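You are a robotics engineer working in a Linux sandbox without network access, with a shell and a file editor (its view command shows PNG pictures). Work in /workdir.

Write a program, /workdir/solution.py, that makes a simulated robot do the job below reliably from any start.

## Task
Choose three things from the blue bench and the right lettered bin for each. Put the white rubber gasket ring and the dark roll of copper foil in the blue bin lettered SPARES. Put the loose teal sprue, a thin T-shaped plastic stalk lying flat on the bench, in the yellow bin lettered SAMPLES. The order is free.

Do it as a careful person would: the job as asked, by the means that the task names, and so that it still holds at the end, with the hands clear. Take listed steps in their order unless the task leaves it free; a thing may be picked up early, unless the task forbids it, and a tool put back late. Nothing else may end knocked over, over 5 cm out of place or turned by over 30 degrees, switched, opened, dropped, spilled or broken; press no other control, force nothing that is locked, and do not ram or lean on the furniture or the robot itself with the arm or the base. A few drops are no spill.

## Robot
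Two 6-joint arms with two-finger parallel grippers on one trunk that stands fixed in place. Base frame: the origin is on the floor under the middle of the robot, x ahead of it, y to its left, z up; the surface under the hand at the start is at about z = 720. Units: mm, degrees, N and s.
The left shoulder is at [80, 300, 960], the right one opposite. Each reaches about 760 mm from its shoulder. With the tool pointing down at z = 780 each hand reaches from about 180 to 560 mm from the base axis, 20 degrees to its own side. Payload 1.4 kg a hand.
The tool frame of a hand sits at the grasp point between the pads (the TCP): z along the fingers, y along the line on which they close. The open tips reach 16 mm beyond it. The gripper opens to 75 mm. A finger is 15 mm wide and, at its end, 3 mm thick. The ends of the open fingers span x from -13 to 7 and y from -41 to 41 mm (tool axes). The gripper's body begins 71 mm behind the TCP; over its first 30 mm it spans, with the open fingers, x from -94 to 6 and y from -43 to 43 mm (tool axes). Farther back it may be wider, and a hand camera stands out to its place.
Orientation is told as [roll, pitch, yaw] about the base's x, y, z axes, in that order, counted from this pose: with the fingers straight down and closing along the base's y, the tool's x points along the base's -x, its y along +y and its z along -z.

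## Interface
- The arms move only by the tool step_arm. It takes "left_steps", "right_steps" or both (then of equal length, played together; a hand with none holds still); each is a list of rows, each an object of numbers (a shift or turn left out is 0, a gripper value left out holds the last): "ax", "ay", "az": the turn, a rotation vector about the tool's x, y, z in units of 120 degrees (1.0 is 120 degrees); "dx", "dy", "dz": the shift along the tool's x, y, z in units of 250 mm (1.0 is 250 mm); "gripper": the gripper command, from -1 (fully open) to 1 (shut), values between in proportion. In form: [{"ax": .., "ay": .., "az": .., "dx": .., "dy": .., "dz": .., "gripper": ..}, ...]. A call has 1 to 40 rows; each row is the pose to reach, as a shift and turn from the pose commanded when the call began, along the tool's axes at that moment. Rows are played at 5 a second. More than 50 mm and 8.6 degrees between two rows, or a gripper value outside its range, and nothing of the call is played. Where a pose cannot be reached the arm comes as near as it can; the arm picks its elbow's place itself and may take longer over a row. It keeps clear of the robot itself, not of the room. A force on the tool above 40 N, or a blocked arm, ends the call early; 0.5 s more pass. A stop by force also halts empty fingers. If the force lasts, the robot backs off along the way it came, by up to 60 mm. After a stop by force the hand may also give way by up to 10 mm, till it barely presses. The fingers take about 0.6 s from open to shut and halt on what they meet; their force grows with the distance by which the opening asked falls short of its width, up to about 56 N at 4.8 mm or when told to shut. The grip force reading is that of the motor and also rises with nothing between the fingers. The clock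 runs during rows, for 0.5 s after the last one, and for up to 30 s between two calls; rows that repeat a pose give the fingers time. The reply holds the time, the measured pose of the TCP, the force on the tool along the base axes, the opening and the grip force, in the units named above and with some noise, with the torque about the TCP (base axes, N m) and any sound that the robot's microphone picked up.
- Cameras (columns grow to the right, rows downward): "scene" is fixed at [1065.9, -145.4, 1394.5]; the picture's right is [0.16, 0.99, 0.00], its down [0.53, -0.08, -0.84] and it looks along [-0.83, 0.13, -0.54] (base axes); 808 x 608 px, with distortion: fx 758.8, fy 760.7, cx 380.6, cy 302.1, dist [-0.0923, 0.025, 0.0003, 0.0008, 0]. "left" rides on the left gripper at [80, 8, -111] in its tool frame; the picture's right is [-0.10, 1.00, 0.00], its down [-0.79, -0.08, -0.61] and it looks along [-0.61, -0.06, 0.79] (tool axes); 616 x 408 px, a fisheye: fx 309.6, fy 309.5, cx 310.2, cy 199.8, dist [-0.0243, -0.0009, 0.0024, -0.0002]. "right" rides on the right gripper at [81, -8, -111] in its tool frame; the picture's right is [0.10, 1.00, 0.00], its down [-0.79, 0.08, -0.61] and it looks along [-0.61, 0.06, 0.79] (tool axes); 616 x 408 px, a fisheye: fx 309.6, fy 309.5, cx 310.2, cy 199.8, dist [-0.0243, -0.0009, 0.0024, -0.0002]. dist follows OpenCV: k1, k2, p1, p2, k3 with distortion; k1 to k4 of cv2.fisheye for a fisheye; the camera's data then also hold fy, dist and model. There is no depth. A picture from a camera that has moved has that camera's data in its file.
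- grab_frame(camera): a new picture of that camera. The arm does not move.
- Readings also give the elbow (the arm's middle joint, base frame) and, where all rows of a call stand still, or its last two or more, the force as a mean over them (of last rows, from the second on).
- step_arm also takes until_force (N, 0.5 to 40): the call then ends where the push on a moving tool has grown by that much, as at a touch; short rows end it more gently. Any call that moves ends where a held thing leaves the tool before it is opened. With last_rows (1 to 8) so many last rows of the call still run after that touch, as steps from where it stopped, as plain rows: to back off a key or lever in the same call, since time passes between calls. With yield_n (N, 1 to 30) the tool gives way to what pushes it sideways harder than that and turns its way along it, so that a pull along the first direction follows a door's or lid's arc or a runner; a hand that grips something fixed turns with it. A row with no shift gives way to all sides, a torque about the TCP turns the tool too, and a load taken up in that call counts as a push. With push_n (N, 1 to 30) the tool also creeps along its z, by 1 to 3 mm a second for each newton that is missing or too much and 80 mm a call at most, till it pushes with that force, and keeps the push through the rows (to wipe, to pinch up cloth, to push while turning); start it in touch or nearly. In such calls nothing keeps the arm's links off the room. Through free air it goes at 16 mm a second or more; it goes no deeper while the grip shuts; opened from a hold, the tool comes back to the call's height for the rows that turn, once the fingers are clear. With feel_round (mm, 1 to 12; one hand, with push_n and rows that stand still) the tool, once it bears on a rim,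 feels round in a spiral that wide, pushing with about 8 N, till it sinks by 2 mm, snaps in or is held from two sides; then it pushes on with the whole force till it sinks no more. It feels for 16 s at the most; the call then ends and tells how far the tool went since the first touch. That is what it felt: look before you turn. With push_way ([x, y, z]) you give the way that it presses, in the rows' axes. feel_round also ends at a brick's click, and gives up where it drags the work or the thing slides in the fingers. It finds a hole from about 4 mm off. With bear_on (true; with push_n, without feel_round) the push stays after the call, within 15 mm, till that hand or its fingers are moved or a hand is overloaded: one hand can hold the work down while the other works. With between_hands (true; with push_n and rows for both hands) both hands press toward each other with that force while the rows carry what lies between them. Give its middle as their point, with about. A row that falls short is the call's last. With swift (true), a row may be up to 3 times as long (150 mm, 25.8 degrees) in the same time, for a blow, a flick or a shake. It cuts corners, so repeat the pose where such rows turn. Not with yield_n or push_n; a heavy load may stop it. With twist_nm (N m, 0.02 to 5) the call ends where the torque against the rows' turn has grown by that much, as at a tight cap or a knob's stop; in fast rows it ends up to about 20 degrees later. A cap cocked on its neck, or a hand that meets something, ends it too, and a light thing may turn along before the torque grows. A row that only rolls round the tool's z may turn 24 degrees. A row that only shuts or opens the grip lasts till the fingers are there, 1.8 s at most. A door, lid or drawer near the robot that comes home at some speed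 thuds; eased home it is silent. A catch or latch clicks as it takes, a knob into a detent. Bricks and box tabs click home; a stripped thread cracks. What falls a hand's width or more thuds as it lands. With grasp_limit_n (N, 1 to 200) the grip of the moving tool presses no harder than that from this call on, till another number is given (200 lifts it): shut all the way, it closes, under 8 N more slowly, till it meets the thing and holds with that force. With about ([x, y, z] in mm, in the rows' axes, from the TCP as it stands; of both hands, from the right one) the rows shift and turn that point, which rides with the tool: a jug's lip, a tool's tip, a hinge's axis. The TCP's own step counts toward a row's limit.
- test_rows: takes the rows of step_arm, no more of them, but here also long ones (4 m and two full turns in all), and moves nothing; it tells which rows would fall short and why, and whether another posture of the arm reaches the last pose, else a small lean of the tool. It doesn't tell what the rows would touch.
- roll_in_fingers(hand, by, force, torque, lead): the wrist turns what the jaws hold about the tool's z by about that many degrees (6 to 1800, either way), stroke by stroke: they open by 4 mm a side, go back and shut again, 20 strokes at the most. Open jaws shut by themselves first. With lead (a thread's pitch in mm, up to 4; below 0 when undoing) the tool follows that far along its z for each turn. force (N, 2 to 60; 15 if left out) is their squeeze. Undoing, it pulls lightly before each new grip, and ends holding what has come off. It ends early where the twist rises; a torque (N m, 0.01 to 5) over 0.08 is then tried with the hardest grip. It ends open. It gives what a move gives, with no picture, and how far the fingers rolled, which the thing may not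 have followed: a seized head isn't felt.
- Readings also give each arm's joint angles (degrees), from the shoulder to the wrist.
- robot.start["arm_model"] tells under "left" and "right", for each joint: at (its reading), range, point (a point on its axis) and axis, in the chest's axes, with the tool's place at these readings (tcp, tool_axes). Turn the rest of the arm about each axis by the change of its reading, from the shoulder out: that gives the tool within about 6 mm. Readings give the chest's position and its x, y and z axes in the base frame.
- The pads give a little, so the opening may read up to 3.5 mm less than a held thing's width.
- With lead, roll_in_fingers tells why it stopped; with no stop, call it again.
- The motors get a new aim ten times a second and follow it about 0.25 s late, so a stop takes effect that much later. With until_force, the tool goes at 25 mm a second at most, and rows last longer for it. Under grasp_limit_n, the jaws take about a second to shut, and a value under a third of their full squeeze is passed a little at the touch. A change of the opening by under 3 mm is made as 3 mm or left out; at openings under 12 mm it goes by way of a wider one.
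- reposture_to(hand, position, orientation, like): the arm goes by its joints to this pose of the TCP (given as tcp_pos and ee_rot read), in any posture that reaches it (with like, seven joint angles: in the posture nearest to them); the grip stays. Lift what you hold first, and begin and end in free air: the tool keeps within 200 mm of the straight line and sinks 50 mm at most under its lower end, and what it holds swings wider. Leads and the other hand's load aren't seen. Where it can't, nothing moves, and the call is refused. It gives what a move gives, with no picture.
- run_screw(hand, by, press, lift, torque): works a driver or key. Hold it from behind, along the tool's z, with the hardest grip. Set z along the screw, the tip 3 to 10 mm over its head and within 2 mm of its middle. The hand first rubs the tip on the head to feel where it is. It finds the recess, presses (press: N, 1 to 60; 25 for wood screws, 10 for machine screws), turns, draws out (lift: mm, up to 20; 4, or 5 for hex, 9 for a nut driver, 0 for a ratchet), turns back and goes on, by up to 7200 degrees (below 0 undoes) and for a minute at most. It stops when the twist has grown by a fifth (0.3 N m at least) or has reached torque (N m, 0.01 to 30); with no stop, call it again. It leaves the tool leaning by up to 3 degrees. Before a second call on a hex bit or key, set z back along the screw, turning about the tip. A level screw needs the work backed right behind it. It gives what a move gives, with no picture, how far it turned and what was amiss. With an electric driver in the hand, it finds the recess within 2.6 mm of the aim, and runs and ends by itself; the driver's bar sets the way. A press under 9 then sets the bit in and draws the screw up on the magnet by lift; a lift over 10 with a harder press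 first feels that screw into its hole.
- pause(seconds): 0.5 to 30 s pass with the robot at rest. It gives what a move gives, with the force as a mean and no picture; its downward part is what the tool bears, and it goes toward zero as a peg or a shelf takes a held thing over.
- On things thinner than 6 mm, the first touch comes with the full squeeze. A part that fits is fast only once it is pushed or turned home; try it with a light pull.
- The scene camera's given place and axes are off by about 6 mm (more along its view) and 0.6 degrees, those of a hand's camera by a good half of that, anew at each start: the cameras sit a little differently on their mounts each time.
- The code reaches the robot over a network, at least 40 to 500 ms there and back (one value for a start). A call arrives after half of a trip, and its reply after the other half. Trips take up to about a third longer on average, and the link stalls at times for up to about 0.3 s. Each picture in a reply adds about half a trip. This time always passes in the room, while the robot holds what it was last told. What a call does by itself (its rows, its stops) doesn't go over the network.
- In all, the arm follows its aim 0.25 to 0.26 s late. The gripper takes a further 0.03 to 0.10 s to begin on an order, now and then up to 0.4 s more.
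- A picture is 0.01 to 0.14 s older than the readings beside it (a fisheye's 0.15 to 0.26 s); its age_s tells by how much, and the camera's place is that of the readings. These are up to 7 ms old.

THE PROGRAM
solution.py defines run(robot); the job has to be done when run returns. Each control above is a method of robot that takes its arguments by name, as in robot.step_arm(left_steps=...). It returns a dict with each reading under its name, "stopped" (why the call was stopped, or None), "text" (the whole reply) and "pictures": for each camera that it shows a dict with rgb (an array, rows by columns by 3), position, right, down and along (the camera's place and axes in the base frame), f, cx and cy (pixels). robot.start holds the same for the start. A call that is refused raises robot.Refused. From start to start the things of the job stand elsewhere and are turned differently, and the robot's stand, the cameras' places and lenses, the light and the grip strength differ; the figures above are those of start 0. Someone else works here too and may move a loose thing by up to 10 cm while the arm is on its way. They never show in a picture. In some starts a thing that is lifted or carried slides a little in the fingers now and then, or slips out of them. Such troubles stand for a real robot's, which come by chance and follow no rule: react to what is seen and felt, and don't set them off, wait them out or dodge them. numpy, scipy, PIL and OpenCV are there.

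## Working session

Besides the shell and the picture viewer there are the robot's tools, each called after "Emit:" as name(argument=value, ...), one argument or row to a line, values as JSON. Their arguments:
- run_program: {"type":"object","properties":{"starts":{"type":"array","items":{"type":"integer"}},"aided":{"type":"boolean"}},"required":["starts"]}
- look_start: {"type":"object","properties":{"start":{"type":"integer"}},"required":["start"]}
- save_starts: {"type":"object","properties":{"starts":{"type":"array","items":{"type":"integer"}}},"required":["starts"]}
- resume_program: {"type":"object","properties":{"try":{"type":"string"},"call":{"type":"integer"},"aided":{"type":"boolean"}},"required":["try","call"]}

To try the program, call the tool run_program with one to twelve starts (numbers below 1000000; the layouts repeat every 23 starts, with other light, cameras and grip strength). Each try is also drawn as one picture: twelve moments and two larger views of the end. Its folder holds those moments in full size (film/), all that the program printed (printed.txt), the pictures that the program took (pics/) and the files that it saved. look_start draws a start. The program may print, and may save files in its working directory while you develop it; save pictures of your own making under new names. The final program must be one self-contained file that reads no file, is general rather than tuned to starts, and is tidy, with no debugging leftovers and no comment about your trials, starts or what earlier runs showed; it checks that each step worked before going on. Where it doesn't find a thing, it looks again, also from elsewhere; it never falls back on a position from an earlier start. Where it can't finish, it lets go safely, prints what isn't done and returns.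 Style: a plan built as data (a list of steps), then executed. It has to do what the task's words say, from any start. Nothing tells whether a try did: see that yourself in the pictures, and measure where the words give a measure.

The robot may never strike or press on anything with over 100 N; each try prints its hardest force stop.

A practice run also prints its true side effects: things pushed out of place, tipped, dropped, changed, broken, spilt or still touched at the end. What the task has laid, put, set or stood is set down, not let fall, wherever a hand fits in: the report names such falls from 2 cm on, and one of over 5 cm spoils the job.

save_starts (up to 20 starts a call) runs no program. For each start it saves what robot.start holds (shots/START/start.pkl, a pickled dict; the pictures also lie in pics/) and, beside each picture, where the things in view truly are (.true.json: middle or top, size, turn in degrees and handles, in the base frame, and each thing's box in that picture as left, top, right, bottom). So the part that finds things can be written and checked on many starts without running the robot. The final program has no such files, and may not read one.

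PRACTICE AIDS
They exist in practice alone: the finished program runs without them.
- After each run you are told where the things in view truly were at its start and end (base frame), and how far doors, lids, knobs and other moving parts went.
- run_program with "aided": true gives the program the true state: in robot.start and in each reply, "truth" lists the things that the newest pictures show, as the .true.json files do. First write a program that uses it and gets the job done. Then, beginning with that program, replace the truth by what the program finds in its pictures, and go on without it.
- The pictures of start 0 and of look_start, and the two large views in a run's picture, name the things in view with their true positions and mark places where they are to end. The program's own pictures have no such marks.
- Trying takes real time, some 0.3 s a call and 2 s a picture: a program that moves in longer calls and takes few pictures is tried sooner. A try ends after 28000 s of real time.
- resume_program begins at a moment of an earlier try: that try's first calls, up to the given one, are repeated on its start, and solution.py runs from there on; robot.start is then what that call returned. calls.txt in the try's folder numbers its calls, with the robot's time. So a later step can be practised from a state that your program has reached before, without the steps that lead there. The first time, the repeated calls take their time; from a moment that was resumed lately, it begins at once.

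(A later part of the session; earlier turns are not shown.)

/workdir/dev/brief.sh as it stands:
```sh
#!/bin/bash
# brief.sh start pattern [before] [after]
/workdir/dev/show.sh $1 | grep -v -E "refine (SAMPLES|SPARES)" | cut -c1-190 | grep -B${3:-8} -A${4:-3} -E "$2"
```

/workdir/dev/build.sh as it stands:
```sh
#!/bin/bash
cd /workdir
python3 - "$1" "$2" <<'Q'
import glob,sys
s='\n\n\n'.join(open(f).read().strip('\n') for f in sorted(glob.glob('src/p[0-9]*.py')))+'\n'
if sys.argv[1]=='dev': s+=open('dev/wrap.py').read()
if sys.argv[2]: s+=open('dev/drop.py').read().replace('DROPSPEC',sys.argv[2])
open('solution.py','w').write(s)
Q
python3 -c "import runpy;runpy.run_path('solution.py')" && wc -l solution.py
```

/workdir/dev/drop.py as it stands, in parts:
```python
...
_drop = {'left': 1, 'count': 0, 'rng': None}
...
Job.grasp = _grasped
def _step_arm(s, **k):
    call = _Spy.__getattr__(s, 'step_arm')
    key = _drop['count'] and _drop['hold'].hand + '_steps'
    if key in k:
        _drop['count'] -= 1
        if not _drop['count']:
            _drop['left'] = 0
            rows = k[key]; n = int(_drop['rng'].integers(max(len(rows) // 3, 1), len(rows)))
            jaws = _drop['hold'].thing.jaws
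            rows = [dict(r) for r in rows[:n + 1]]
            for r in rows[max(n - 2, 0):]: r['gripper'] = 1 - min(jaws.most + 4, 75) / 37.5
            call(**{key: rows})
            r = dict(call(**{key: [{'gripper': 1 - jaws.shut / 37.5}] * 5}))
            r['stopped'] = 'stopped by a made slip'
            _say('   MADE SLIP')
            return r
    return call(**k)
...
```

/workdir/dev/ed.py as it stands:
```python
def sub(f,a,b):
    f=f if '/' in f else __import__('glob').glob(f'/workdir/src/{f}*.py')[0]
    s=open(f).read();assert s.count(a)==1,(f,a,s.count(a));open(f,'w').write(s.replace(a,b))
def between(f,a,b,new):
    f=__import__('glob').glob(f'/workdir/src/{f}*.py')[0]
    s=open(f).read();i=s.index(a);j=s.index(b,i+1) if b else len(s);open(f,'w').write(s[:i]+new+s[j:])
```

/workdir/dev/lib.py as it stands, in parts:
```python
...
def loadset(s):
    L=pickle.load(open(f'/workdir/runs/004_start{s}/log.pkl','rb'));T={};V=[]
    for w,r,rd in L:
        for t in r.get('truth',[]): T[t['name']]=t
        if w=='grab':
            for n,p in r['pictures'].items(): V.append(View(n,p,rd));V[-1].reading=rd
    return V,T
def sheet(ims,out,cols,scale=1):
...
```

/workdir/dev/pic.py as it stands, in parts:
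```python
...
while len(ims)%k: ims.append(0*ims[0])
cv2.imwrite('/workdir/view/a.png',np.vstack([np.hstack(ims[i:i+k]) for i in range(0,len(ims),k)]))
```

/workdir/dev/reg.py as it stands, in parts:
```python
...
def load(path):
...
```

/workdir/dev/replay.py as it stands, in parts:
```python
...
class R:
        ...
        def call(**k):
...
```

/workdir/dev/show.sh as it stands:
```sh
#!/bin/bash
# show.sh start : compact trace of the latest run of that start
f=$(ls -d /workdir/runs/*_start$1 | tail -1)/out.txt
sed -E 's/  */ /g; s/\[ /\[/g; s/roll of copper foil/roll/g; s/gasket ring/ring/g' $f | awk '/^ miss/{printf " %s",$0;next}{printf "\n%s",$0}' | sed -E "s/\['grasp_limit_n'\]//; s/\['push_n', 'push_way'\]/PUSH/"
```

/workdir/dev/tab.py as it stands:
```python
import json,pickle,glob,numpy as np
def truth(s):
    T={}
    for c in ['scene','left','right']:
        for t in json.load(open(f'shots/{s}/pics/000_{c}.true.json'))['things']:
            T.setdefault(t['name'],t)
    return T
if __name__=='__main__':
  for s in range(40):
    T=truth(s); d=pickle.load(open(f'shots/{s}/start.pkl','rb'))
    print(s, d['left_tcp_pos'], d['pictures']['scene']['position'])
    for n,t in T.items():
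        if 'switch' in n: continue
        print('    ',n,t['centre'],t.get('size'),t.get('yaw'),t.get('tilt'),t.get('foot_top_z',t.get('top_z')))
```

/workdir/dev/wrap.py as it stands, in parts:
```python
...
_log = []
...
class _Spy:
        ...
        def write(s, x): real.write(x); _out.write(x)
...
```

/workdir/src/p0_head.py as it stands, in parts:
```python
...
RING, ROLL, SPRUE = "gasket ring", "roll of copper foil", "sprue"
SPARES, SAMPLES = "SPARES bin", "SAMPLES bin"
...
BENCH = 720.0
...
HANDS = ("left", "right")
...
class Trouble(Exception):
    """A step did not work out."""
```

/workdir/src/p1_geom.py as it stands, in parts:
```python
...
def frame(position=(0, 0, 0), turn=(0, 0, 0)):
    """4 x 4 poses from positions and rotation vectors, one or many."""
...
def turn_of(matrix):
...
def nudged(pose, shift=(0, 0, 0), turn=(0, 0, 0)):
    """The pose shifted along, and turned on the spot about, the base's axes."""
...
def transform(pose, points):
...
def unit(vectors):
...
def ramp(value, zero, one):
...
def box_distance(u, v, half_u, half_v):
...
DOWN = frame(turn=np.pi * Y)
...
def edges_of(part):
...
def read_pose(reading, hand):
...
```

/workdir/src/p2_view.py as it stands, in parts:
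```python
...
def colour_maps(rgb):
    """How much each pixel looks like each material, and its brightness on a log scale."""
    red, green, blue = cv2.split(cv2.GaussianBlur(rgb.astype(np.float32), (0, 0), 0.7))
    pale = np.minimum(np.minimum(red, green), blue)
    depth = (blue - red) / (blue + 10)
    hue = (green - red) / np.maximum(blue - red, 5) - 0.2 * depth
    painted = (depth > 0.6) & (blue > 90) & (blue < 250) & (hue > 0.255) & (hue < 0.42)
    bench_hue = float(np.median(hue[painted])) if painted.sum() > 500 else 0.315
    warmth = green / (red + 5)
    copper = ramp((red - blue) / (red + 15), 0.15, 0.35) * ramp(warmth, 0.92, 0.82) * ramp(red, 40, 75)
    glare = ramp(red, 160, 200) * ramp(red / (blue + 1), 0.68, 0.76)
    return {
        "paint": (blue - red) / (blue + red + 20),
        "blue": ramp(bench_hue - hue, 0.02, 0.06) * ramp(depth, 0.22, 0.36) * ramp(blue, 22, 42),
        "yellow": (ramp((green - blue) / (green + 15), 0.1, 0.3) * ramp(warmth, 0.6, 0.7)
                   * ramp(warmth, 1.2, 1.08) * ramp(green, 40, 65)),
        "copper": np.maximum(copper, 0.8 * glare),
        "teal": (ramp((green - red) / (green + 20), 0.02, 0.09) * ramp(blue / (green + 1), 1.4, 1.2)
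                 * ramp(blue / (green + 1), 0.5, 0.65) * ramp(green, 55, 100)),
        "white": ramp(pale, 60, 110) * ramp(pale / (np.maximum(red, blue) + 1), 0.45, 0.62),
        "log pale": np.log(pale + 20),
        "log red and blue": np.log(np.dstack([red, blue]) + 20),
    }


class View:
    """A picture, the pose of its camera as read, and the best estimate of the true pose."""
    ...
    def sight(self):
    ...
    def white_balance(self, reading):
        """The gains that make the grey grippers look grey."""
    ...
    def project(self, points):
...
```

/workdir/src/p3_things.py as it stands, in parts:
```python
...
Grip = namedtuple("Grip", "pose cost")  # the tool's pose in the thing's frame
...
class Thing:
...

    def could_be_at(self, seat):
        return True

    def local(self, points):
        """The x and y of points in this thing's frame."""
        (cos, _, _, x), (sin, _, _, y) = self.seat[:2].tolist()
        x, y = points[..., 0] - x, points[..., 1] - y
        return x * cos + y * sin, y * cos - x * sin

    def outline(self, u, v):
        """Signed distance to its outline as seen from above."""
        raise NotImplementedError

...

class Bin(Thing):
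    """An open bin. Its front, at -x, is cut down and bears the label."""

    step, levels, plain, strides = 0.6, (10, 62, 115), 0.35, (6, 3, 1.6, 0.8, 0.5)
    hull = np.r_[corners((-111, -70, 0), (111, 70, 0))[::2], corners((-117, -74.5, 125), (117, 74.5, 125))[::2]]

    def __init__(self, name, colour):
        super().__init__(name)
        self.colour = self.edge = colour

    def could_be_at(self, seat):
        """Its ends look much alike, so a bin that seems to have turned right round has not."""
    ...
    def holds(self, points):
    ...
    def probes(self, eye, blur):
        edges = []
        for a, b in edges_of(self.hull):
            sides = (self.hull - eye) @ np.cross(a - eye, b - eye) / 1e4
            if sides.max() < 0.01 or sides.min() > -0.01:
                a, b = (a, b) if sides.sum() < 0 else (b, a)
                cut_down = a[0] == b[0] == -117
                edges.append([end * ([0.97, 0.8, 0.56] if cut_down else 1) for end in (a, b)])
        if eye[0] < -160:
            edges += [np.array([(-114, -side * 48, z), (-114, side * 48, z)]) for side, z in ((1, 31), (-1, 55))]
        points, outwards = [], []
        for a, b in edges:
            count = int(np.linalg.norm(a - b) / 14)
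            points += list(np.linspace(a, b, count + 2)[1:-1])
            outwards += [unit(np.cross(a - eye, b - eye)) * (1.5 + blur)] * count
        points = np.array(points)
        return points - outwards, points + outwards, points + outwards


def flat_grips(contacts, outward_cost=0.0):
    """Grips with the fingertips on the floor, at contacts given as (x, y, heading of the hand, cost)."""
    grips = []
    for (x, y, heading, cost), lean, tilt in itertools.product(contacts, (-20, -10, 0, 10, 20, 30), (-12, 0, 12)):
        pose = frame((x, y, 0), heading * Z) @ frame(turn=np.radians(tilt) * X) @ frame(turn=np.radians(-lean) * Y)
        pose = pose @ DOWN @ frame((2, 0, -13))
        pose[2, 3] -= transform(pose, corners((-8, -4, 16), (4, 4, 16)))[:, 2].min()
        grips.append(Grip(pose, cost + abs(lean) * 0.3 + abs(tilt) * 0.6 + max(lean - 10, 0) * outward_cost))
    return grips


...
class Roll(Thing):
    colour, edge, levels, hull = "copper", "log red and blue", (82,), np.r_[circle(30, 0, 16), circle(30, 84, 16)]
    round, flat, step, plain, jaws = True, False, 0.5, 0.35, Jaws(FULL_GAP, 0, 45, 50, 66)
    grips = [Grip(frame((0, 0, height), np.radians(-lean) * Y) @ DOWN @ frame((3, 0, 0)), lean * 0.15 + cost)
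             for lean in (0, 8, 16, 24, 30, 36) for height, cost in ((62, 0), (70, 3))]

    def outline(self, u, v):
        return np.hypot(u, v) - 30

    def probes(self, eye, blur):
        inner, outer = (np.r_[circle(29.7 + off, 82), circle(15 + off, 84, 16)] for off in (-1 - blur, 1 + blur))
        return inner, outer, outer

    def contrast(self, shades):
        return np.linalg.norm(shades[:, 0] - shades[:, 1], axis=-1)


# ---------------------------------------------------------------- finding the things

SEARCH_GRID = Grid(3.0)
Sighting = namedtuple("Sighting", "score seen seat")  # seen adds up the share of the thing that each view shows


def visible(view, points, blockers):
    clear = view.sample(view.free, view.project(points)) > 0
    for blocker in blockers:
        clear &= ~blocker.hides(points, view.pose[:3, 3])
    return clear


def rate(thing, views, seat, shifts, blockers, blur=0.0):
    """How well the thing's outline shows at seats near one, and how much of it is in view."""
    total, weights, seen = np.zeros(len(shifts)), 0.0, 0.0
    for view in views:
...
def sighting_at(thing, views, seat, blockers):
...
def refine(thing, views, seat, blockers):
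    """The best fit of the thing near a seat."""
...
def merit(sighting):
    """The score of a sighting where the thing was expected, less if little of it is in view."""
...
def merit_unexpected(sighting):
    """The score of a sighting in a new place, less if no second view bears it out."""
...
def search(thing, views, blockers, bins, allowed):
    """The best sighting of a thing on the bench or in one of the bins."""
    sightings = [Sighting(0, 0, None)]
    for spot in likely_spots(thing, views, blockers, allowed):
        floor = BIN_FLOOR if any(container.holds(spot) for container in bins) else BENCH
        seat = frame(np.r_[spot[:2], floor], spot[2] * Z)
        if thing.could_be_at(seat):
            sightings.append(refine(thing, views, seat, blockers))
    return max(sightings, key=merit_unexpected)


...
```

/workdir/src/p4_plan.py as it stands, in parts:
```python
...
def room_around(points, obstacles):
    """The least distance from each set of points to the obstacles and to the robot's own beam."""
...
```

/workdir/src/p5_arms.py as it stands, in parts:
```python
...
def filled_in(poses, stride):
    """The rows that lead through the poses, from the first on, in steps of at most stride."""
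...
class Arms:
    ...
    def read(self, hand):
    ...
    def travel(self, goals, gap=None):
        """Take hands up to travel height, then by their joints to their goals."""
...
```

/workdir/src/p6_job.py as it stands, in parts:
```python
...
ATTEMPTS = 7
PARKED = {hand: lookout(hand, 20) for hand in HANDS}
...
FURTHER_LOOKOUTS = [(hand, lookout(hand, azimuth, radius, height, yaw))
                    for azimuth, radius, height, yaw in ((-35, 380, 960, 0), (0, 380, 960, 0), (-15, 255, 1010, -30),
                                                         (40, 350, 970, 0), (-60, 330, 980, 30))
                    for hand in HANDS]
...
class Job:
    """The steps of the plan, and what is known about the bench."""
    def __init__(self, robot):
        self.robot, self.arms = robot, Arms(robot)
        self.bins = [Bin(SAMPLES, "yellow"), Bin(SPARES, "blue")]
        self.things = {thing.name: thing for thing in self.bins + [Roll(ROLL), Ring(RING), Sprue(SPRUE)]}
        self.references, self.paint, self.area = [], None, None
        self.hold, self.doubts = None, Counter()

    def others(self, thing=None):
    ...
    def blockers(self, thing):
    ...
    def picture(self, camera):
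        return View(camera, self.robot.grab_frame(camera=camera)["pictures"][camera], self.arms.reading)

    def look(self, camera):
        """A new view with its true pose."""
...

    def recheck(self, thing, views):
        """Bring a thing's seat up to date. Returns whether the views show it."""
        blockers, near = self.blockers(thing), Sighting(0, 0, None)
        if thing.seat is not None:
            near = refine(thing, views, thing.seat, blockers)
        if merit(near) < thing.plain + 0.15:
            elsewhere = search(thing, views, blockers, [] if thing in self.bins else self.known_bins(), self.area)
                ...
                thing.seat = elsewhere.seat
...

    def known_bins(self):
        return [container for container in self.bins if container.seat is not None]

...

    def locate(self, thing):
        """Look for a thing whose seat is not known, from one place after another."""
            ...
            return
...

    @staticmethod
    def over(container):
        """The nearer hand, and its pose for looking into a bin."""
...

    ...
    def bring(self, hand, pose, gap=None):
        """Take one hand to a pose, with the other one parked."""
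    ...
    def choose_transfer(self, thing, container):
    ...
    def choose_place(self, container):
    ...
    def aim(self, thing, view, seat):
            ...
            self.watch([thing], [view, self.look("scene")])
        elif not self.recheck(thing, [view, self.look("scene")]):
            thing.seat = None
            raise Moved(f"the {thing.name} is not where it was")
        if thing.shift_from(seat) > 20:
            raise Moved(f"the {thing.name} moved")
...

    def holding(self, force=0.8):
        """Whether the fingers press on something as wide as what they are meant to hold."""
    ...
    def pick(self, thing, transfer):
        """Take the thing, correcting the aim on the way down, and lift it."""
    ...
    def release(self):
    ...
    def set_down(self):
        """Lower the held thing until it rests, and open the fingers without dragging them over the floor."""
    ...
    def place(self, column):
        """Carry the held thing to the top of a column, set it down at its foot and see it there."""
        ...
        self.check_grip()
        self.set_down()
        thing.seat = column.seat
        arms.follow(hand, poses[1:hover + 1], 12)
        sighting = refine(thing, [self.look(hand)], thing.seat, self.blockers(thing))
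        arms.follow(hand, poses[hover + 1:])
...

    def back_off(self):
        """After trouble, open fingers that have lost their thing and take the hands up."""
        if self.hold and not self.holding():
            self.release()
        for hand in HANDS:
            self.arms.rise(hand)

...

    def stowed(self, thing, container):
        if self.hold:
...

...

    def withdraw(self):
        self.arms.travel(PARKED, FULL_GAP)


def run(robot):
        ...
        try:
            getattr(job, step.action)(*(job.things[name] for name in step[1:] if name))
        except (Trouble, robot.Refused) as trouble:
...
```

```bash
cd /workdir && cat > dev/t38.py <<'P'
# planner Monte Carlo with the roll displaced:  t38.py mode seed count
exec(open('/workdir/dev/lib.py').read())
from tab import truth
NAMES={'sample bin':SAMPLES,'spares bin':SPARES,'roll of copper foil':ROLL,'gasket ring':RING,'plastic sprue':SPRUE}
class Fake: start=pickle.load(open('/workdir/shots/0/start.pkl','rb'))
def job_for(s):
    T=truth(s)
    if s+23<40: T={**truth(s+23),**T}
    j=Job(Fake)
    for n,m in NAMES.items(): j.things[m].seat=frame(np.r_[T[n]['centre'][:2],BENCH],np.radians(T[n].get('yaw',0)+90)*Z)
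    x0,y0=T['gasket ring']['centre'][:2]
    j.paint=np.float32((SEARCH_GRID.x>x0-85)&(SEARCH_GRID.x<x0+190)&(SEARCH_GRID.y<y0+90)&(SEARCH_GRID.y>y0-900))
    return j
def chain(j,name,b):
    out=[]
    for _ in range(3):
        th=j.things[name]
        try: t=j.choose_transfer(th,j.things[b])
        except Trouble: return out+['NONE']
        g=th.grips[t.grip].pose
        out.append(f'{t.hand[0]} c{t.cost:.0f} ln{-np.degrees(np.arcsin(g[2,0])):.0f},{np.degrees(np.arcsin(g[2,1])):.0f}')
        th.seat=t.place.seat
        if j.things[b].holds(th.seat[:3,3]): return out
    return out+['LOOP']
if __name__=='__main__':
    mode=sys.argv[1]; rng=np.random.default_rng(int(sys.argv[2]))
    for s in [s for s in range(23) if s!=18][int(sys.argv[2])%2::2]:
        try: j=job_for(s)
        except KeyError: continue
        t0=time.time(); r0=chain(j,RING,SPARES); home=j.things[ROLL].seat; res=[]
        for k in range(int(sys.argv[3])):
            if mode=='lying': j.things[ROLL]=LyingRoll(ROLL)
            th=j.things[ROLL]
            while True:
                a=rng.uniform(0,6.3); p=home[:3,3]+rng.uniform(60,100)*np.array([np.cos(a),np.sin(a),0])
                th.seat=frame(p,rng.uniform(0,6.3)*Z)
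                room=room_around(transform(th.seat,th.hull),j.others(th))
                if room>8 and not any(b.holds(p) for b in j.bins) and p[0]>330: break
            c=chain(j,ROLL,SPARES)
            rad=min(np.hypot(p[0]-60,p[1]-y) for y in (300,-300))
            res.append('.' if len(c)==1 and c[0]!='NONE' else f"[{' > '.join(c)} room{room:.0f} r{rad:.0f}]")
        print(s,r0,*res,f'{time.time()-t0:.0f}s',flush=True)
P
(timeout 560 python3 dev/t38.py up 0 8 > o1 2>&1 &  timeout 560 python3 dev/t38.py up 1 8 > o2 2>&1; wait); cat o1 o2
```

```text
0 ['l c26 ln-20,0'] . [r c82 ln36,0 > l c17 ln24,0 room112 r571] . [r c83 ln36,0 > l c17 ln24,0 room67 r548] . . . . 19s
2 ['l c29 ln-10,0'] . . . . [NONE room90 r646] . . . 12s
4 ['l c31 ln-10,0'] . . . . . . . . 22s
6 ['l c27 ln-20,0'] . . . . . . . . 23s
8 ['l c27 ln-10,0'] . . . . . . . . 17s
10 ['l c29 ln-10,0'] . . . . . . . . 20s
12 ['l c26 ln-10,0'] [NONE room113 r647] . [NONE room97 r640] . . [r c85 ln36,0 > l c18 ln24,0 room83 r604] [r c92 ln24,0 > l c15 ln24,0 room24 r547] . 13s
14 ['l c46 ln0,0'] . . . [r c77 ln16,0 > l c31 ln30,0 room46 r520] . . [r c78 ln24,0 > l c31 ln30,0 room59 r533] [r c79 ln36,0 > l c31 ln30,0 room117 r603] 13s
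16 ['l c32 ln-10,0'] . . [r c80 ln30,0 > l c14 ln24,0 room101 r579] [r c84 ln36,0 > l c14 ln24,0 room53 r577] [r c109 ln36,0 > l c14 ln24,0 room25 r559] [r c81 ln36,0 > l c14 ln24,0 room100 r585] [r c110 ln36,0 > l c14 ln24,0 room31 r572] [NONE room16 r555] 25s
19 ['l c29 ln-10,0'] . . . . . . . . 17s
21 ['l c31 ln-10,0'] . . . . . . . . 10s
1 ['l c37 ln-10,-12'] . . . . . . . . 15s
3 ['l c31 ln-10,0'] . . . . . . . . 11s
5 ['l c27 ln-10,0'] . . . . . . . . 10s
7 ['l c30 ln-10,0'] . . . . . [r c83 ln24,0 > l c13 ln24,0 room41 r539] . . 20s
9 ['l c30 ln-10,0'] . . . . . . . . 20s
11 ['l c36 ln20,0'] . . [NONE room11 r636] . . . . . 17s
13 ['l c31 ln-10,0'] [r c96 ln36,0 > l c14 ln24,0 room34 r564] . . . . . [r c108 ln36,0 > l c14 ln24,0 room11 r525] [r c93 ln36,0 > l c14 ln24,0 room9 r499] 19s
15 ['l c28 ln-10,0'] [r c84 ln36,0 > l c17 ln24,0 room136 r622] . . [r c81 ln36,0 > l c17 ln24,0 room121 r604] . . . . 14s
17 ['l c30 ln-10,0'] . . . . . [NONE room10 r555] . . 20s
20 ['l c28 ln-10,0'] . . . . . . . . 20s
22 ['l c30 ln-10,0'] . . . . . . . . 18s
```

```bash
cd /workdir && cat > dev/t39.py <<'P'
exec(open('/workdir/dev/lib.py').read())
ims=[]
def side(rgb):
    red,green,blue=cv2.split(cv2.GaussianBlur(rgb.astype(np.float32),(0,0),0.7))
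    return ramp((red-blue)/(red+blue+12),0.0,0.12)*ramp(green/(red+5),1.0,0.88)
rng=np.random.default_rng(1)
for d in ['015_start221']*4+['015_start217','015_start219','015_start222','015_start223','015_start224','008_start210','008_start211','008_start213','008_start214','008_start215','008_start216','008_start218','007_start202','007_start203']:
    L=pickle.load(open(f'/workdir/runs/{d}/log.pkl','rb'));rd=L[0][2];got=[]
    for n,(name,k,r) in enumerate(L):
        if name=='step_arm': rd=r
        if name=='grab_frame':
            t=[t for t in r['truth'] if 'roll' in t['name']]
            if t and t[0]['centre'][2]<(755 if d=='015_start221' else 765): got.append((k['camera'],r['pictures'][k['camera']],rd,t[0]))
    c=0
    for i in rng.permutation(len(got)):
        cam,p,rd,t=got[i]; v=View(cam,p,rd); x,y=v.project(np.array([t['centre']],float))[0].astype(int)
        if not(50<x<v.rgb.shape[1]-50 and 50<y<v.rgb.shape[0]-50): continue
        g=v.rgb*v.white_balance(rd); a=np.clip(g,0,255).astype(np.uint8)[y-50:y+50,x-50:x+50]
        m=np.repeat((side(g)*255).astype(np.uint8)[y-50:y+50,x-50:x+50,None],3,2)
        ims.append(np.hstack([a,m])); c+=1
        if c==2: break
sheet(ims,'/workdir/view/a.png',6,1.3)
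P
python3 dev/t39.py
```

```text
(no output)
```

View /workdir/view/a.png

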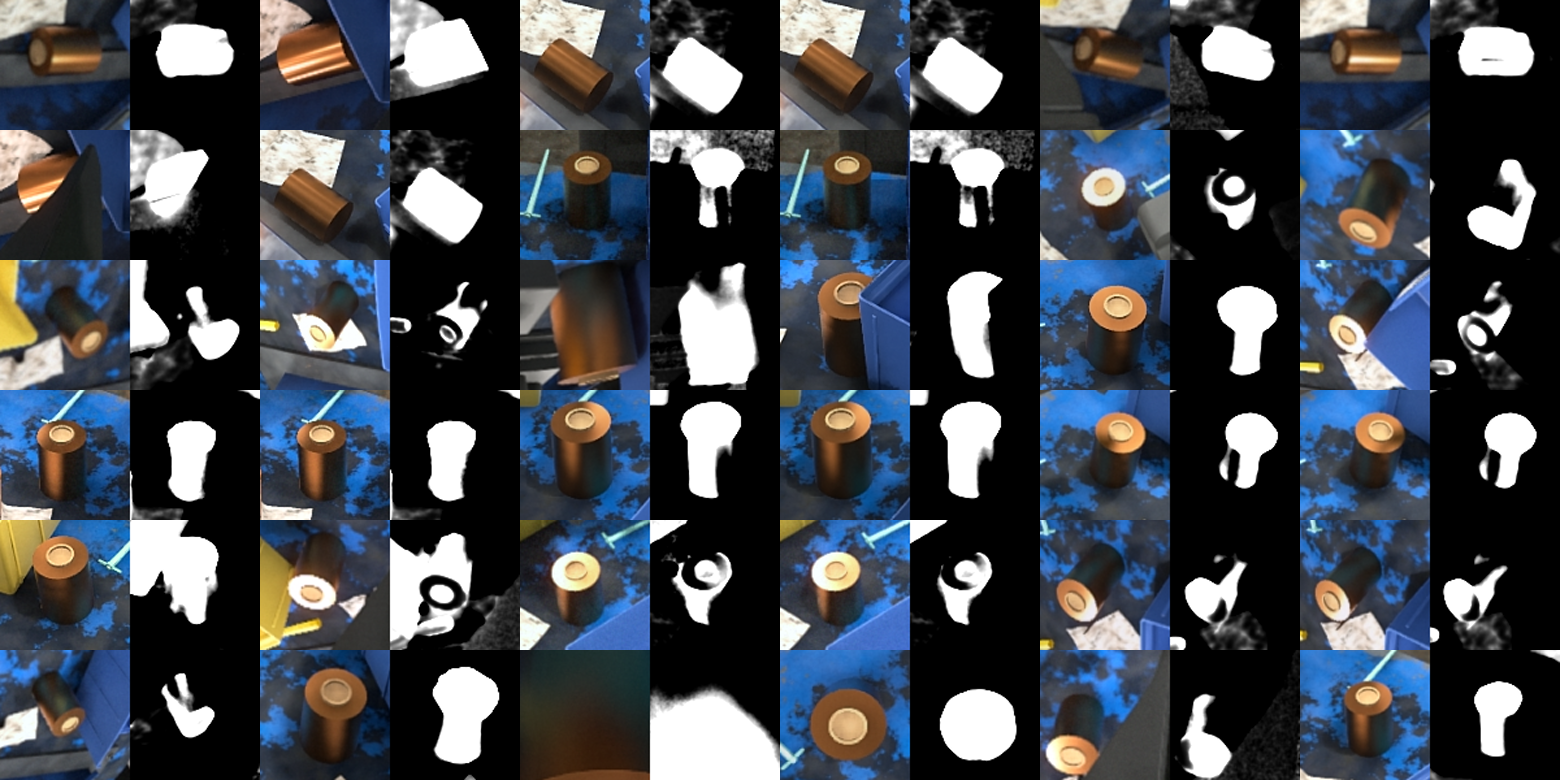

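```bash
cd /workdir && cat > dev/e5.py <<'P'
import sys; sys.path.insert(0,'/workdir/dev')
from ed import *
sub('p2','''        "copper": np.maximum(copper, 0.8 * glare),
''','''        "copper": np.maximum(copper, 0.8 * glare),
        "brown": ramp((red - blue) / (red + blue + 12), 0.04, 0.18) * ramp(green / (red + 1), 0.92, 0.82),
''')
between('p3','class Bin(Thing):','    """An open bin','''def silhouette(hull, eye):
    """The edges that bound the convex hull of some points as seen from an eye, all the same way round."""
    rays = unit(hull - eye)
    bounding = (np.cross(rays[:, None], rays) @ rays.T).max(-1) < 1e-9
    return [(hull[i], hull[j]) for i, j in np.argwhere(bounding) if i != j]


def probes_beside(edges, eye, blur):
    """Points just inside and just outside the edges of a silhouette."""
    points, outwards = [], []
    for a, b in edges:
        count = max(int(np.linalg.norm(a - b) / 14), 1)
        points += list(np.linspace(a, b, count + 2)[1:-1])
        outwards += [unit(np.cross(a - eye, b - eye)) * (1.5 + blur)] * count
    points = np.array(points)
    return points - outwards, points + outwards, points + outwards


class Bin(Thing):
''')
between('p3','''        edges = []
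        for a, b in edges_of(self.hull):''','def flat_grips','''        cut_down = np.array([0.97, 0.8, 0.56])
        edges = [(a * cut_down, b * cut_down) if a[0] == b[0] == -117 else (a, b)
                 for a, b in silhouette(self.hull, eye)]
        if eye[0] < -160:
            edges += [np.array([(-114, -side * 48, z), (-114, side * 48, z)]) for side, z in ((1, 31), (-1, 55))]
        return probes_beside(edges, eye, blur)


''')
sub('p3','''lean * 0.15 + cost)
             for lean in (0, 8, 16, 24, 30, 36) for''','''lean * 0.15 + cost)
             for lean in (0, 8, 16, 24, 30, 36, 44, 52) for''')
sub('p3','''        return np.linalg.norm(shades[:, 0] - shades[:, 1], axis=-1)
''','''        return np.linalg.norm(shades[:, 0] - shades[:, 1], axis=-1)


class LyingRoll(Thing):
    """The roll once it has fallen over, with its axis along x."""

    colour, edge, step, levels, plain = "brown", "brown", 0.6, (30,), 0.4
    hull, strides = transform(frame((-42, 0, 30), np.pi / 2 * Y), Roll.hull), Bin.strides
    flat, jaws = False, Roll.jaws
    grips = [Grip(frame((0, 0, 30), heading * Z) @ leaning(lean, tilt) @ frame((3, 0, -4)),
                  abs(lean) * 0.15 + abs(tilt) * 0.4)
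             for heading in (0, np.pi) for lean in (-12, 0, 12, 24, 36, 50) for tilt in (-18, 0, 18)]

    def outline(self, u, v):
        return box_distance(u, v, 42, 30)

    def probes(self, eye, blur):
        return probes_beside(silhouette(self.hull, eye), eye, blur)
''')
sub('p3','''def flat_grips(''','''def leaning(lean, tilt=0):
    """The tool's pose with the fingers leant from straight down toward +x and +y, by angles in degrees."""
    return frame(turn=np.radians(tilt) * X) @ frame(turn=np.radians(-lean) * Y) @ DOWN


def flat_grips(''')
sub('p3','''        pose = frame((x, y, 0), heading * Z) @ frame(turn=np.radians(tilt) * X) @ frame(turn=np.radians(-lean) * Y)
        pose = pose @ DOWN @ frame((2, 0, -13))
''','''        pose = frame((x, y, 0), heading * Z) @ leaning(lean, tilt) @ frame((2, 0, -13))
''')
sub('p3','frame((0, 0, height), np.radians(-lean) * Y) @ DOWN @ frame((3, 0, 0))','frame((0, 0, height)) @ leaning(lean) @ frame((3, 0, 0))')
sub('p3','''    def could_be_at(self, seat):
        return True
''','''    def could_be_at(self, seat):
        return True

    def postures(self):
        """The shapes in which it may be found after it was lost from sight."""
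        return [self]
''')
sub('p3','''    def outline(self, u, v):
        return np.hypot(u, v) - 30
''','''    def postures(self):
        return [self, LyingRoll(self.name)]

    def outline(self, u, v):
        return np.hypot(u, v) - 30
''')
sub('p3','''    def outline(self, u, v):
        return box_distance(u, v, 42, 30)
''','''    def postures(self):
        return [self, Roll(self.name)]

    def outline(self, u, v):
        return box_distance(u, v, 42, 30)
''')
P
python3 dev/e5.py && python3 - <<'P'
s=open('/workdir/dev/drop.py').read()
s=s.replace('''            rows = k[key]; n =''','''            if _DROP_CALLS == (1,):
                tool = read_pose(_log[-1][2], key[:-6]); yaw = _drop['rng'].uniform(-0.9, 0.9)
                lean = np.arcsin(-tool[2, 0])
                path = [tool, nudged(tool, 60 * Z), nudged(tool, 60 * Z, yaw * Z) @ frame(turn=-0.85 * Y)]
                local = np.linalg.inv(tool) @ filled_in(path, 20)
                k[key] = [dict(zip(("dx", "dy", "dz", "ax", "ay", "az"), row)) for row in np.c_[local[:, :3, 3] / 250, turn_of(local) / np.radians(120)].tolist()]
                call(**k); k[key] = [{'dx': 0}] * 4
            rows = k[key]; n =''')
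open('/workdir/dev/drop.py','w').write(s)
P
dev/build.sh dev "ROLL, (1,)"; python3 - <<'P'
exec(open('/workdir/dev/lib.py').read())
print(leaning(20,10)[:3,2], (leaning(20)@frame(turn=-0.85*Y))[:3,2], LyingRoll.hull.min(0), LyingRoll.hull.max(0))
b=Bin('a','blue')
for e in ([-300,100,400],[200,-300,500],[10,5,300]): print([len(p) for p in b.probes(np.array(e,float),1)], len(LyingRoll('r').probes(np.array(e,float),1)[0]))
p=LyingRoll('r').probes(np.array([0,0,500.]),1); print(np.abs(p[0]).max(0),np.abs(p[1]).max(0))
P
```

```text
1557 solution.py
[ 0.3  0.2 -0.9] [ 0.9  0.  -0.4] [-42. -30.   0.] [42. 30. 60.]
[79, 79, 79] 28
[65, 65, 65] 28
[50, 50, 50] 28
[39.9 27.5 58.6] [44.5 32.5 59.1]
```

```bash
cd /workdir && cat > dev/e6.py <<'P'
import sys; sys.path.insert(0,'/workdir/dev')
from ed import *
sub('p6','''        self.hold, self.doubts = None, Counter()
''','''        self.hold, self.doubts, self.fallen = None, Counter(), set()
''')
between('p6','    def recheck(self','    def known_bins','''    def search(self, thing, views):
        return search(thing, views, self.blockers(thing), [] if thing in self.bins else self.known_bins(), self.area)

    def recheck(self, thing, views):
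        """Bring a thing's seat up to date. Returns whether the views show it."""
        near = UNSEEN if thing.seat is None else refine(thing, views, thing.seat, self.blockers(thing))
        if merit(near) < thing.plain + 0.15:
            elsewhere = self.search(thing, views)
            if merit_unexpected(elsewhere) > max(merit(near) + 0.1, thing.plain):
                thing.seat = elsewhere.seat
                return True
        if merit(near) >= thing.plain:
            thing.seat = near.seat
        return merit(near) >= thing.plain

    def spot(self, name, views):
        """Search the views for a lost thing in each of its postures. Returns whether they show it."""
        sighting, thing = max(((self.search(thing, views), thing) for thing in self.things[name].postures()),
                              key=lambda pair: merit_unexpected(pair[0]))
        if merit_unexpected(sighting) > thing.plain:
            self.things[name], thing.seat = thing, sighting.seat
        return thing.seat is not None

''')
between('p6','    def locate(self','    @staticmethod','''    def locate(self, name):
        """The thing of that name. If its seat is not known, look for it from one place after another."""
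        if self.things[name].seat is None:
            self.arms.travel(PARKED)
            views = [self.look(camera) for camera in ("scene", *HANDS)]
            stations = [self.over(container) for container in self.known_bins()] + FURTHER_LOOKOUTS
            while not self.spot(name, views) and not self.spot(name, views[-1:]):
                if not stations:
                    raise Trouble(f"the {name} is nowhere to be seen")
                hand, pose = stations.pop(0)
                self.bring(hand, pose)
                views.append(self.look(hand))
        return self.things[name]

''')
sub('p3','''seen adds up the share of the thing that each view shows
''','''seen adds up the share of the thing that each view shows
UNSEEN = Sighting(0, 0, None)
''')
sub('p3','sightings = [Sighting(0, 0, None)]','sightings = [UNSEEN]')
sub('p6','''        elif not self.recheck(thing, [view, self.look("scene")]):
            thing.seat = None
''','''        else:
            thing.seat = None
''')
sub('p6','''        self.set_down()
        thing.seat = column.seat
''','''        self.set_down()
        self.fallen.discard(thing.name)
        thing.seat = column.seat
''')
sub('p6','''        if self.hold and not self.holding():
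            self.release()
''','''        if self.hold and not self.holding():
            self.fallen.add(self.hold.thing.name)
            self.release()
''')
between('p6','    def stowed(self','    def withdraw','''    def stowed(self, name, bin_name):
        if self.hold:
            return False
        for container in self.bins:
            self.locate(container.name)
        return self.things[bin_name].holds(self.locate(name).seat[:3, 3])

    def stow(self, name, bin_name):
        """Take a thing to its bin, until it is seen there. One that fell in is taken up and set down again."""
        self.doubts.clear()
        for _ in range(ATTEMPTS):
            if self.stowed(name, bin_name) and name not in self.fallen:
                return
            thing, container = self.things[name], self.things[bin_name]
            transfer = None if self.hold else self.choose_transfer(thing, container)
            column = transfer.place if transfer else self.choose_place(container)
            try:
                if transfer:
                    self.pick(thing, transfer)
                self.place(column)
            except Trouble as trouble:
                print(f"Trying again, as {trouble}")
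                if transfer and not isinstance(trouble, Moved):
                    self.doubts[transfer.hand, transfer.grip] += 5
                self.back_off()
        if not self.stowed(name, bin_name):
            raise Trouble("too many attempts")

    def confirm(self, name, bin_name):
        """Look into the bin once more, and fetch the thing again if it is not there."""
        hand, pose = self.over(self.locate(bin_name))
        self.bring(hand, pose, 0)
        thing, views = self.things[name], [self.look(hand), self.look("scene")]
        if thing.seat is not None and not self.recheck(thing, views) \\
                and sighting_at(thing, views, thing.seat, self.blockers(thing)).seen > 0.5:
            thing.seat = None
        self.stow(name, bin_name)

''')
sub('p6','(*(job.things[name] for name in step[1:] if name))','(*filter(None, step[1:]))')
P
python3 dev/e6.py && dev/build.sh dev "ROLL, (1,)" && python3 dev/replay.py runs/015_start222 2>&1 | tail -3
```

```text
1570 solution.py
cpu 102.987301457 MB 420

MB 420 cpu 100.499352
```

Emit:
run_program(
  starts=[225,226,227,228],
  aided=true,
)

```text
start 225: the program ran to its end; ended at 563 s after 193 calls; force stops 0; side effects: none; picture: runs/016_start225/film.png
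truly, at the start (base frame, mm): gasket ring middle [28.0, 545.0, 723.0]; spares bin middle [288.0, 580.0, 782.0], turned 44.0 degrees; roll of copper foil middle [310.0, 327.0, 762.0], turned -59.0 degrees; plastic sprue middle [323.0, 228.0, 723.0], turned -45.0 degrees; sample bin middle [508.0, 105.0, 782.0], turned 48.0 degrees; white rag middle [483.0, 429.0, 724.0], its own corners [[434.0, 497.0, 728.0], [567.0, 425.0, 722.0], [515.0, 359.0, 724.0], [403.0, 421.0, 723.0]], 91% lying open; heated die of the foil press middle [560.0, 684.0, 977.0], slid to -0.0 (shut 0.0, open 56.0)
truly, at the end (base frame, mm): gasket ring middle [318.0, 523.0, 727.0]; spares bin middle [289.0, 580.0, 782.0], turned 45.0 degrees; roll of copper foil middle [259.0, 609.0, 754.0], turned -135.0 degrees; plastic sprue middle [515.0, 85.0, 727.0], turned -131.0 degrees; sample bin middle [507.0, 104.0, 782.0], turned 48.0 degrees; white rag middle [483.0, 429.0, 724.0], its own corners [[434.0, 497.0, 728.0], [567.0, 425.0, 722.0], [515.0, 359.0, 724.0], [403.0, 421.0, 723.0]], 91% lying open; heated die of the foil press middle [560.0, 684.0, 977.0], slid to -0.0 (shut 0.0, open 56.0); gasket pick middle [643.0, 286.0, 728.0], turned -41.0 degrees
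truly, parts that move: heated die of the foil press slides from 0 (shut) to 56 (open) mm: -0 at the start, -0 to -0 on the way, -0 at the end; power switch of the foil press turns from 0 (shut) to 90 (open) degrees: 90 at the start, 90 to 90 on the way, 90 at the end; heat switch of the foil press turns from 0 (shut) to 90 (open) degrees: 90 at the start, 90 to 90 on the way, 90 at the end; left red cupboard door turns from 0 (shut) to 105 (open) degrees: 0 at the start, 0 to 0 on the way, 0 at the end
Trying again, as the left hand was stopped by a made slip
Trying again, as the left hand was stopped in row 6 (left hand): the held thing left the tool; the commanded pose is now the measured one

start 226: the program ran to its end; ended at 372 s after 136 calls; force stops 0; side effects: none; picture: runs/016_start226/film.png
truly, at the start (base frame, mm): gasket ring middle [355.0, 365.0, 723.0]; spares bin middle [551.0, 255.0, 782.0], turned 162.0 degrees; roll of copper foil middle [463.0, -7.0, 762.0], turned 74.0 degrees; plastic sprue middle [339.0, -67.0, 723.0], turned -90.0 degrees; sample bin middle [464.0, -289.0, 782.0], turned 0.0 degrees; gasket pick middle [607.0, -252.0, 728.0], turned -86.0 degrees; gasket tray middle [665.0, -480.0, 731.0], turned -90.0 degrees; white rag middle [595.0, -38.0, 724.0], its own corners [[608.0, 44.0, 728.0], [652.0, -101.0, 722.0], [568.0, -110.0, 724.0], [533.0, 12.0, 723.0]], 91% lying open; power switch of the foil press middle [784.0, -395.0, 785.0], turned to 90.0 degrees (shut 0.0, open 90.0); heat switch of the foil press middle [784.0, -465.0, 785.0], turned to 90.0 degrees (shut 0.0, open 90.0)
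truly, at the end (base frame, mm): gasket ring middle [557.0, 202.0, 727.0]; spares bin middle [555.0, 255.0, 782.0], turned 161.0 degrees; roll of copper foil middle [578.0, 292.0, 754.0], turned 162.0 degrees; plastic sprue middle [465.0, -305.0, 727.0], turned -1.0 degrees; sample bin middle [464.0, -289.0, 782.0], turned 0.0 degrees; gasket pick middle [607.0, -252.0, 728.0], turned -86.0 degrees
truly, parts that move: power switch of the foil press turns from 0 (shut) to 90 (open) degrees: 90 at the start, 90 to 90 on the way, 90 at the end; heat switch of the foil press turns from 0 (shut) to 90 (open) degrees: 90 at the start, 90 to 90 on the way, 90 at the end; heated die of the foil press slides from 0 (shut) to 56 (open) mm: -0 at the start, -0 to -0 on the way, -0 at the end; dwell switch of the foil press turns from 0 (shut) to 90 (open) degrees: 0 at the start, 0 to 0 on the way, 0 at the end; stamp button of the foil press slides from 0 (shut) to 6 (open) mm: -0 at the start, -0 to -0 on the way, -0 at the end
Trying again, as the left hand was stopped by a made slip

start 227: the program ran to its end; ended at 282 s after 132 calls; force stops 0; side effects: none; picture: runs/016_start227/film.png
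truly, at the start (base frame, mm): gasket ring middle [405.0, 365.0, 723.0]; spares bin middle [487.0, 205.0, 782.0], turned -64.0 degrees; roll of copper foil middle [495.0, 11.0, 762.0], turned 110.0 degrees; plastic sprue middle [389.0, -67.0, 723.0], turned -90.0 degrees; sample bin middle [489.0, -298.0, 782.0], turned -18.0 degrees; gasket pick middle [657.0, -252.0, 728.0], turned -86.0 degrees; white rag middle [645.0, -38.0, 724.0], its own corners [[658.0, 44.0, 728.0], [702.0, -101.0, 722.0], [618.0, -110.0, 724.0], [583.0, 12.0, 723.0]], 91% lying open; gasket tray middle [715.0, -480.0, 731.0], turned -90.0 degrees
truly, at the end (base frame, mm): gasket ring middle [444.0, 161.0, 727.0]; spares bin middle [487.0, 205.0, 782.0], turned -63.0 degrees; roll of copper foil middle [528.0, 202.0, 766.0], turned 123.0 degrees; plastic sprue middle [485.0, -312.0, 727.0], turned -18.0 degrees; sample bin middle [489.0, -298.0, 782.0], turned -18.0 degrees
truly, parts that move: power switch of the foil press turns from 0 (shut) to 90 (open) degrees: 90 at the start, 90 to 90 on the way, 90 at the end; heat switch of the foil press turns from 0 (shut) to 90 (open) degrees: 90 at the start, 90 to 90 on the way, 90 at the end; dwell switch of the foil press turns from 0 (shut) to 90 (open) degrees: 0 at the start, 0 to 0 on the way, 0 at the end; heated die of the foil press slides from 0 (shut) to 56 (open) mm: -0 at the start, -0 to -0 on the way, -0 at the end
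Trying again, as the left hand was stopped by a made slip

start 228: the program ran to its end; ended at 365 s after 138 calls; force stops 0; side effects: none; picture: runs/016_start228/film.png
truly, at the start (base frame, mm): gasket ring middle [405.0, 365.0, 723.0]; spares bin middle [453.0, 193.0, 782.0], turned -20.0 degrees; roll of copper foil middle [514.0, -23.0, 762.0], turned 45.0 degrees; plastic sprue middle [389.0, -67.0, 723.0], turned -90.0 degrees; sample bin middle [482.0, -298.0, 782.0], turned 17.0 degrees; gasket pick middle [657.0, -252.0, 728.0], turned -86.0 degrees; white rag middle [645.0, -38.0, 724.0], its own corners [[658.0, 44.0, 728.0], [702.0, -101.0, 722.0], [618.0, -110.0, 724.0], [583.0, 12.0, 723.0]], 91% lying open; gasket tray middle [715.0, -480.0, 731.0], turned -90.0 degrees
truly, at the end (base frame, mm): gasket ring middle [459.0, 252.0, 727.0]; spares bin middle [453.0, 198.0, 782.0], turned -19.0 degrees; roll of copper foil middle [439.0, 174.0, 754.0], turned 69.0 degrees; plastic sprue middle [493.0, -311.0, 727.0], turned 17.0 degrees; sample bin middle [482.0, -298.0, 782.0], turned 17.0 degrees
truly, parts that move: power switch of the foil press turns from 0 (shut) to 90 (open) degrees: 90 at the start, 90 to 90 on the way, 90 at the end; heat switch of the foil press turns from 0 (shut) to 90 (open) degrees: 90 at the start, 90 to 90 on the way, 90 at the end; dwell switch of the foil press turns from 0 (shut) to 90 (open) degrees: 0 at the start, 0 to 0 on the way, 0 at the end; heated die of the foil press slides from 0 (shut) to 56 (open) mm: -0 at the start, -0 to -0 on the way, -0 at the end
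Trying again, as the left hand was stopped by a made slip
Trying again, as the roll of copper foil moved
```

```bash
cd /workdir && dev/brief.sh 225 "Trying again, as the left hand was stopped in" 16 22; for s in 226 227 228; do echo == $s; dev/show.sh $s | grep -A14 "MADE SLIP" | grep -E "TRUTH|search|PLAN" | cut -c1-150; done
```

```text
 91 270.0 l n 6 at[306.9 299.4 874.5] lag[-3.8 -3.3 0.5 -0.7 0.9 0. ] F[-0.5, -0.5, 1.5] w75.0 g0.0   miss [1.8 1. -0.1 0. -0.1 0.3]
 92 272.3 l n 6 at[304.2 299.2 834.5] lag[-3. -4.1 0.5 -0.6 0.8 -0. ] F[0.2, -1.0, 1.8] w75.0 g0.1   miss [-0.8 0.9 -0. -0.1 0.1 0. ]
 93 view left ok surprise at tcp [0.6 0.5 0.3 0.1 -0.1 0.1] chi 0
 refine roll ['l'] 0.46/1.00 [302.7 299.6 720. -98.4] shift [-2.8 -0.8 0. 1.7]
 refine roll ['l', 's'] 0.41/1.54 [301.9 299.7 720. -95.7] shift [-3.6 -0.8 0. 4.3]
 search roll 2 0.41/1.54 [301.7 299.8 720. -96.3]
 95 277.4 l n 6 at[304.9 297.5 794.5] lag[-2.9 -3.2 0.6 -0.5 0.8 0.3] F[0.0, 1.2, 1.4] w75.0 g0.0   miss [-0.1 -0.9 -0. -0.1 -0. -0.3]
 96 view left ok surprise at tcp [0.2 0.6 -0.1 0.1 -0.1 0.1] chi 1
 refine roll ['l'] 0.44/1.00 [303.2 299.3 720. -96.7] shift [-2.2 -1.1 0. 3.4]
 refine roll ['l', 's'] 0.47/1.32 [301.7 299.7 720. -97. ] shift [-3.7 -0.8 0. 3.1]
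 search roll 2 0.49/1.29 [301.9 299.7 720. -96.1]
 98 281.9 l n 3 at[305.4 297.5 773.4] lag[-3.2 -2.4 1.6 -0.5 0.8 0.4] F[0.2, 0.0, 2.3] w75.0 g0.1   miss [0.4 -0.9 -1.1 -0. 0. -0.1]
 99 283.6 l n 3 at[306.1 298.8 754.8] lag[-4.3 -2.8 1.4 -0.5 0.7 0.3] F[-0.3, -1.1, 2.0] w75.0 g0.1   miss [1.1 0.5 0.3 -0. 0.1 0.1]
 TRUTH roll [310.0, 296.0, 750.0] -10.0 90
100 286.5 l n 7 at[305.6 297.7 754.2] lag[-3.7 -1.7 2. -0.5 0.7 0.4] F[1.1, 0.9, 0.9] w58.7 g41.7 0  
101 289.1 l n19 at[308.4 298. 808.5] lag[-3.7 -1.7 2. -0.5 0.7 0.4] F[0.3, 0.7, 0.6] w16.8 g0.0 stopped in row 6 (left hand): the held thing left the tool; the commanded pose is now the meas
Trying again, as the left hand was stopped in row 6 (left hand): the held thing left the tool; the commanded pose is now the measured one
102 291.0 l n 3 at[308.4 298.2 808.6] lag[-3.7 -1.9 1.9 -0.5 0.7 0.3] F[0.1, 0.2, 0.4] w74.8 g0.0 75.0  
103 293.8 l n 8 at[305.2 296.3 892. ] lag[-0.4 0. 6.5 -0.3 0.2 0.6] F[0.2, 0.8, -2.4] w74.8 g0.1   miss [-3.2 -1.9 -4.6 -0.2 0.5 -0.3]
104 297.4 l n12 at[300.5 385.6 1012.1] lag[-1. 1.6 4.4 0. 0.3 0.4] F[-0.9, -1.0, -2.1] w74.8 g0.0 
104 297.4 r n 6 at[301.8 -388.7 1007.4] lag[-2.2 1.5 5.7 -0.2 -0.8 0.1] F[2.5, -1.2, 0.2] w0.0 g45.3 
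106 view left ok surprise at tcp [0.2 -0.7 0.1 -0.1 -0. -0.1] chi 2
107 view right ok surprise at tcp [0.1 -0.1 0. -0. -0. -0. ] chi 0
 search roll 3 0.33/2.00 [305.1 299.8 720. 79.1]
 search roll 3 0.37/0.67 [62.3 491. 720. 0. ]
 search roll 1 0.13/0.46 [503.7 14.9 720. 118. ]
 search roll 1 0.20/1.00 [476.3 -53.8 720. 0. ]
108 306.9 l n13 at[518.2 100.4 936.3] lag[-0.2 -0.5 -2.3 -0.1 0.8 0. ] F[-5.5, 3.4, -2.4] w74.8 g0.0 
109 view left ok surprise at tcp [-0.1 0.1 -0.2 0. 0. 0. ] chi 0
 search roll 4 0.33/2.00 [305.1 299.8 720. 79.1]
 search roll 4 0.37/0.67 [62.3 491. 720. 0. ]
 search roll 1 0.31/0.39 [428.3 -14.3 720. 39.6]
 search roll 1 0.28/1.00 [533.6 27.2 724. 0. ]
110 317.3 l n19 at[311. 602.8 926.4] lag[-6.7 0.4 3.5 -0.3 0.3 0.8] F[0.9, 2.8, -1.4] w74.8 g0.1 
111 view left ok surprise at tcp [0.6 0. -0.1 -0. -0.1 -0. ] chi 1
 search roll 5 0.33/2.00 [305.1 299.8 720. 79.1]
 search roll 5 0.37/0.67 [62.3 491. 720. 0. ]
 search roll 1 0.00/0.00 None
 search roll 1 0.19/1.00 [445.8 450.4 720. 0. ]
== 226
 search roll 3 0.46/0.69 [569.4 -612.9 720. 0. ]
 search roll 3 0.43/3.00 [440.2 -9.8 720. -168.2]
 PLAN roll left cost 48 lean 12 tilt 0 from [436.5 -10.5 753.3] to [552.6 301.4 757.3] seat [553.8 305. 724. -107.2]
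== 227
 search roll 3 0.69/3.00 [485.6 22. 720. 0. ]
 search roll 3 0.44/0.36 [657.3 -644.3 720. 8.9]
 PLAN roll left cost 20 lean 24 tilt 0 from [484.3 24.3 788.8] to [515.4 212.2 792.8] seat [517.2 210.2 724. -48.1]
== 228
 search roll 3 0.26/0.96 [533.3 -196.1 720. 0. ]
 search roll 3 0.51/2.39 [481.9 -4.2 720. 160.5]
 PLAN roll left cost 89 lean 23 tilt 18 from [477.5 -3.4 752.3] to [424. 177.6 756.3] seat [428.3 176.8 724. 159.9]
```

```bash
cd /workdir && cat dev/replay.py; python3 dev/pic.py 225 93 96 105 106
```

```text
# replay.py folder : run solution.py against the logged replies of a try, till the calls part ways
import sys,pickle,runpy,os
d=os.path.abspath(sys.argv[1]);L=pickle.load(open(d+'/log.pkl','rb'))
class End(BaseException): pass
class R:
    start=L[0][2]
    class Refused(Exception): pass
    i=0
    def __getattr__(s,name):
        def call(**k):
            R.i+=1
            if R.i>=len(L) or L[R.i][0]!=name or k.get('camera')!=L[R.i][1].get('camera'): raise End()
            return L[R.i][2]
        return call
S=runpy.run_path('/workdir/solution.py');os.makedirs('/tmp/rp'+d[-3:],exist_ok=True);os.chdir('/tmp/rp'+d[-3:])
try: S['run'](R())
except End: pass
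sys.stdout=sys.__stdout__
print(open('out.txt').read());import resource;print('MB',resource.getrusage(0).ru_maxrss//1024, 'cpu', resource.getrusage(0).ru_utime)
```

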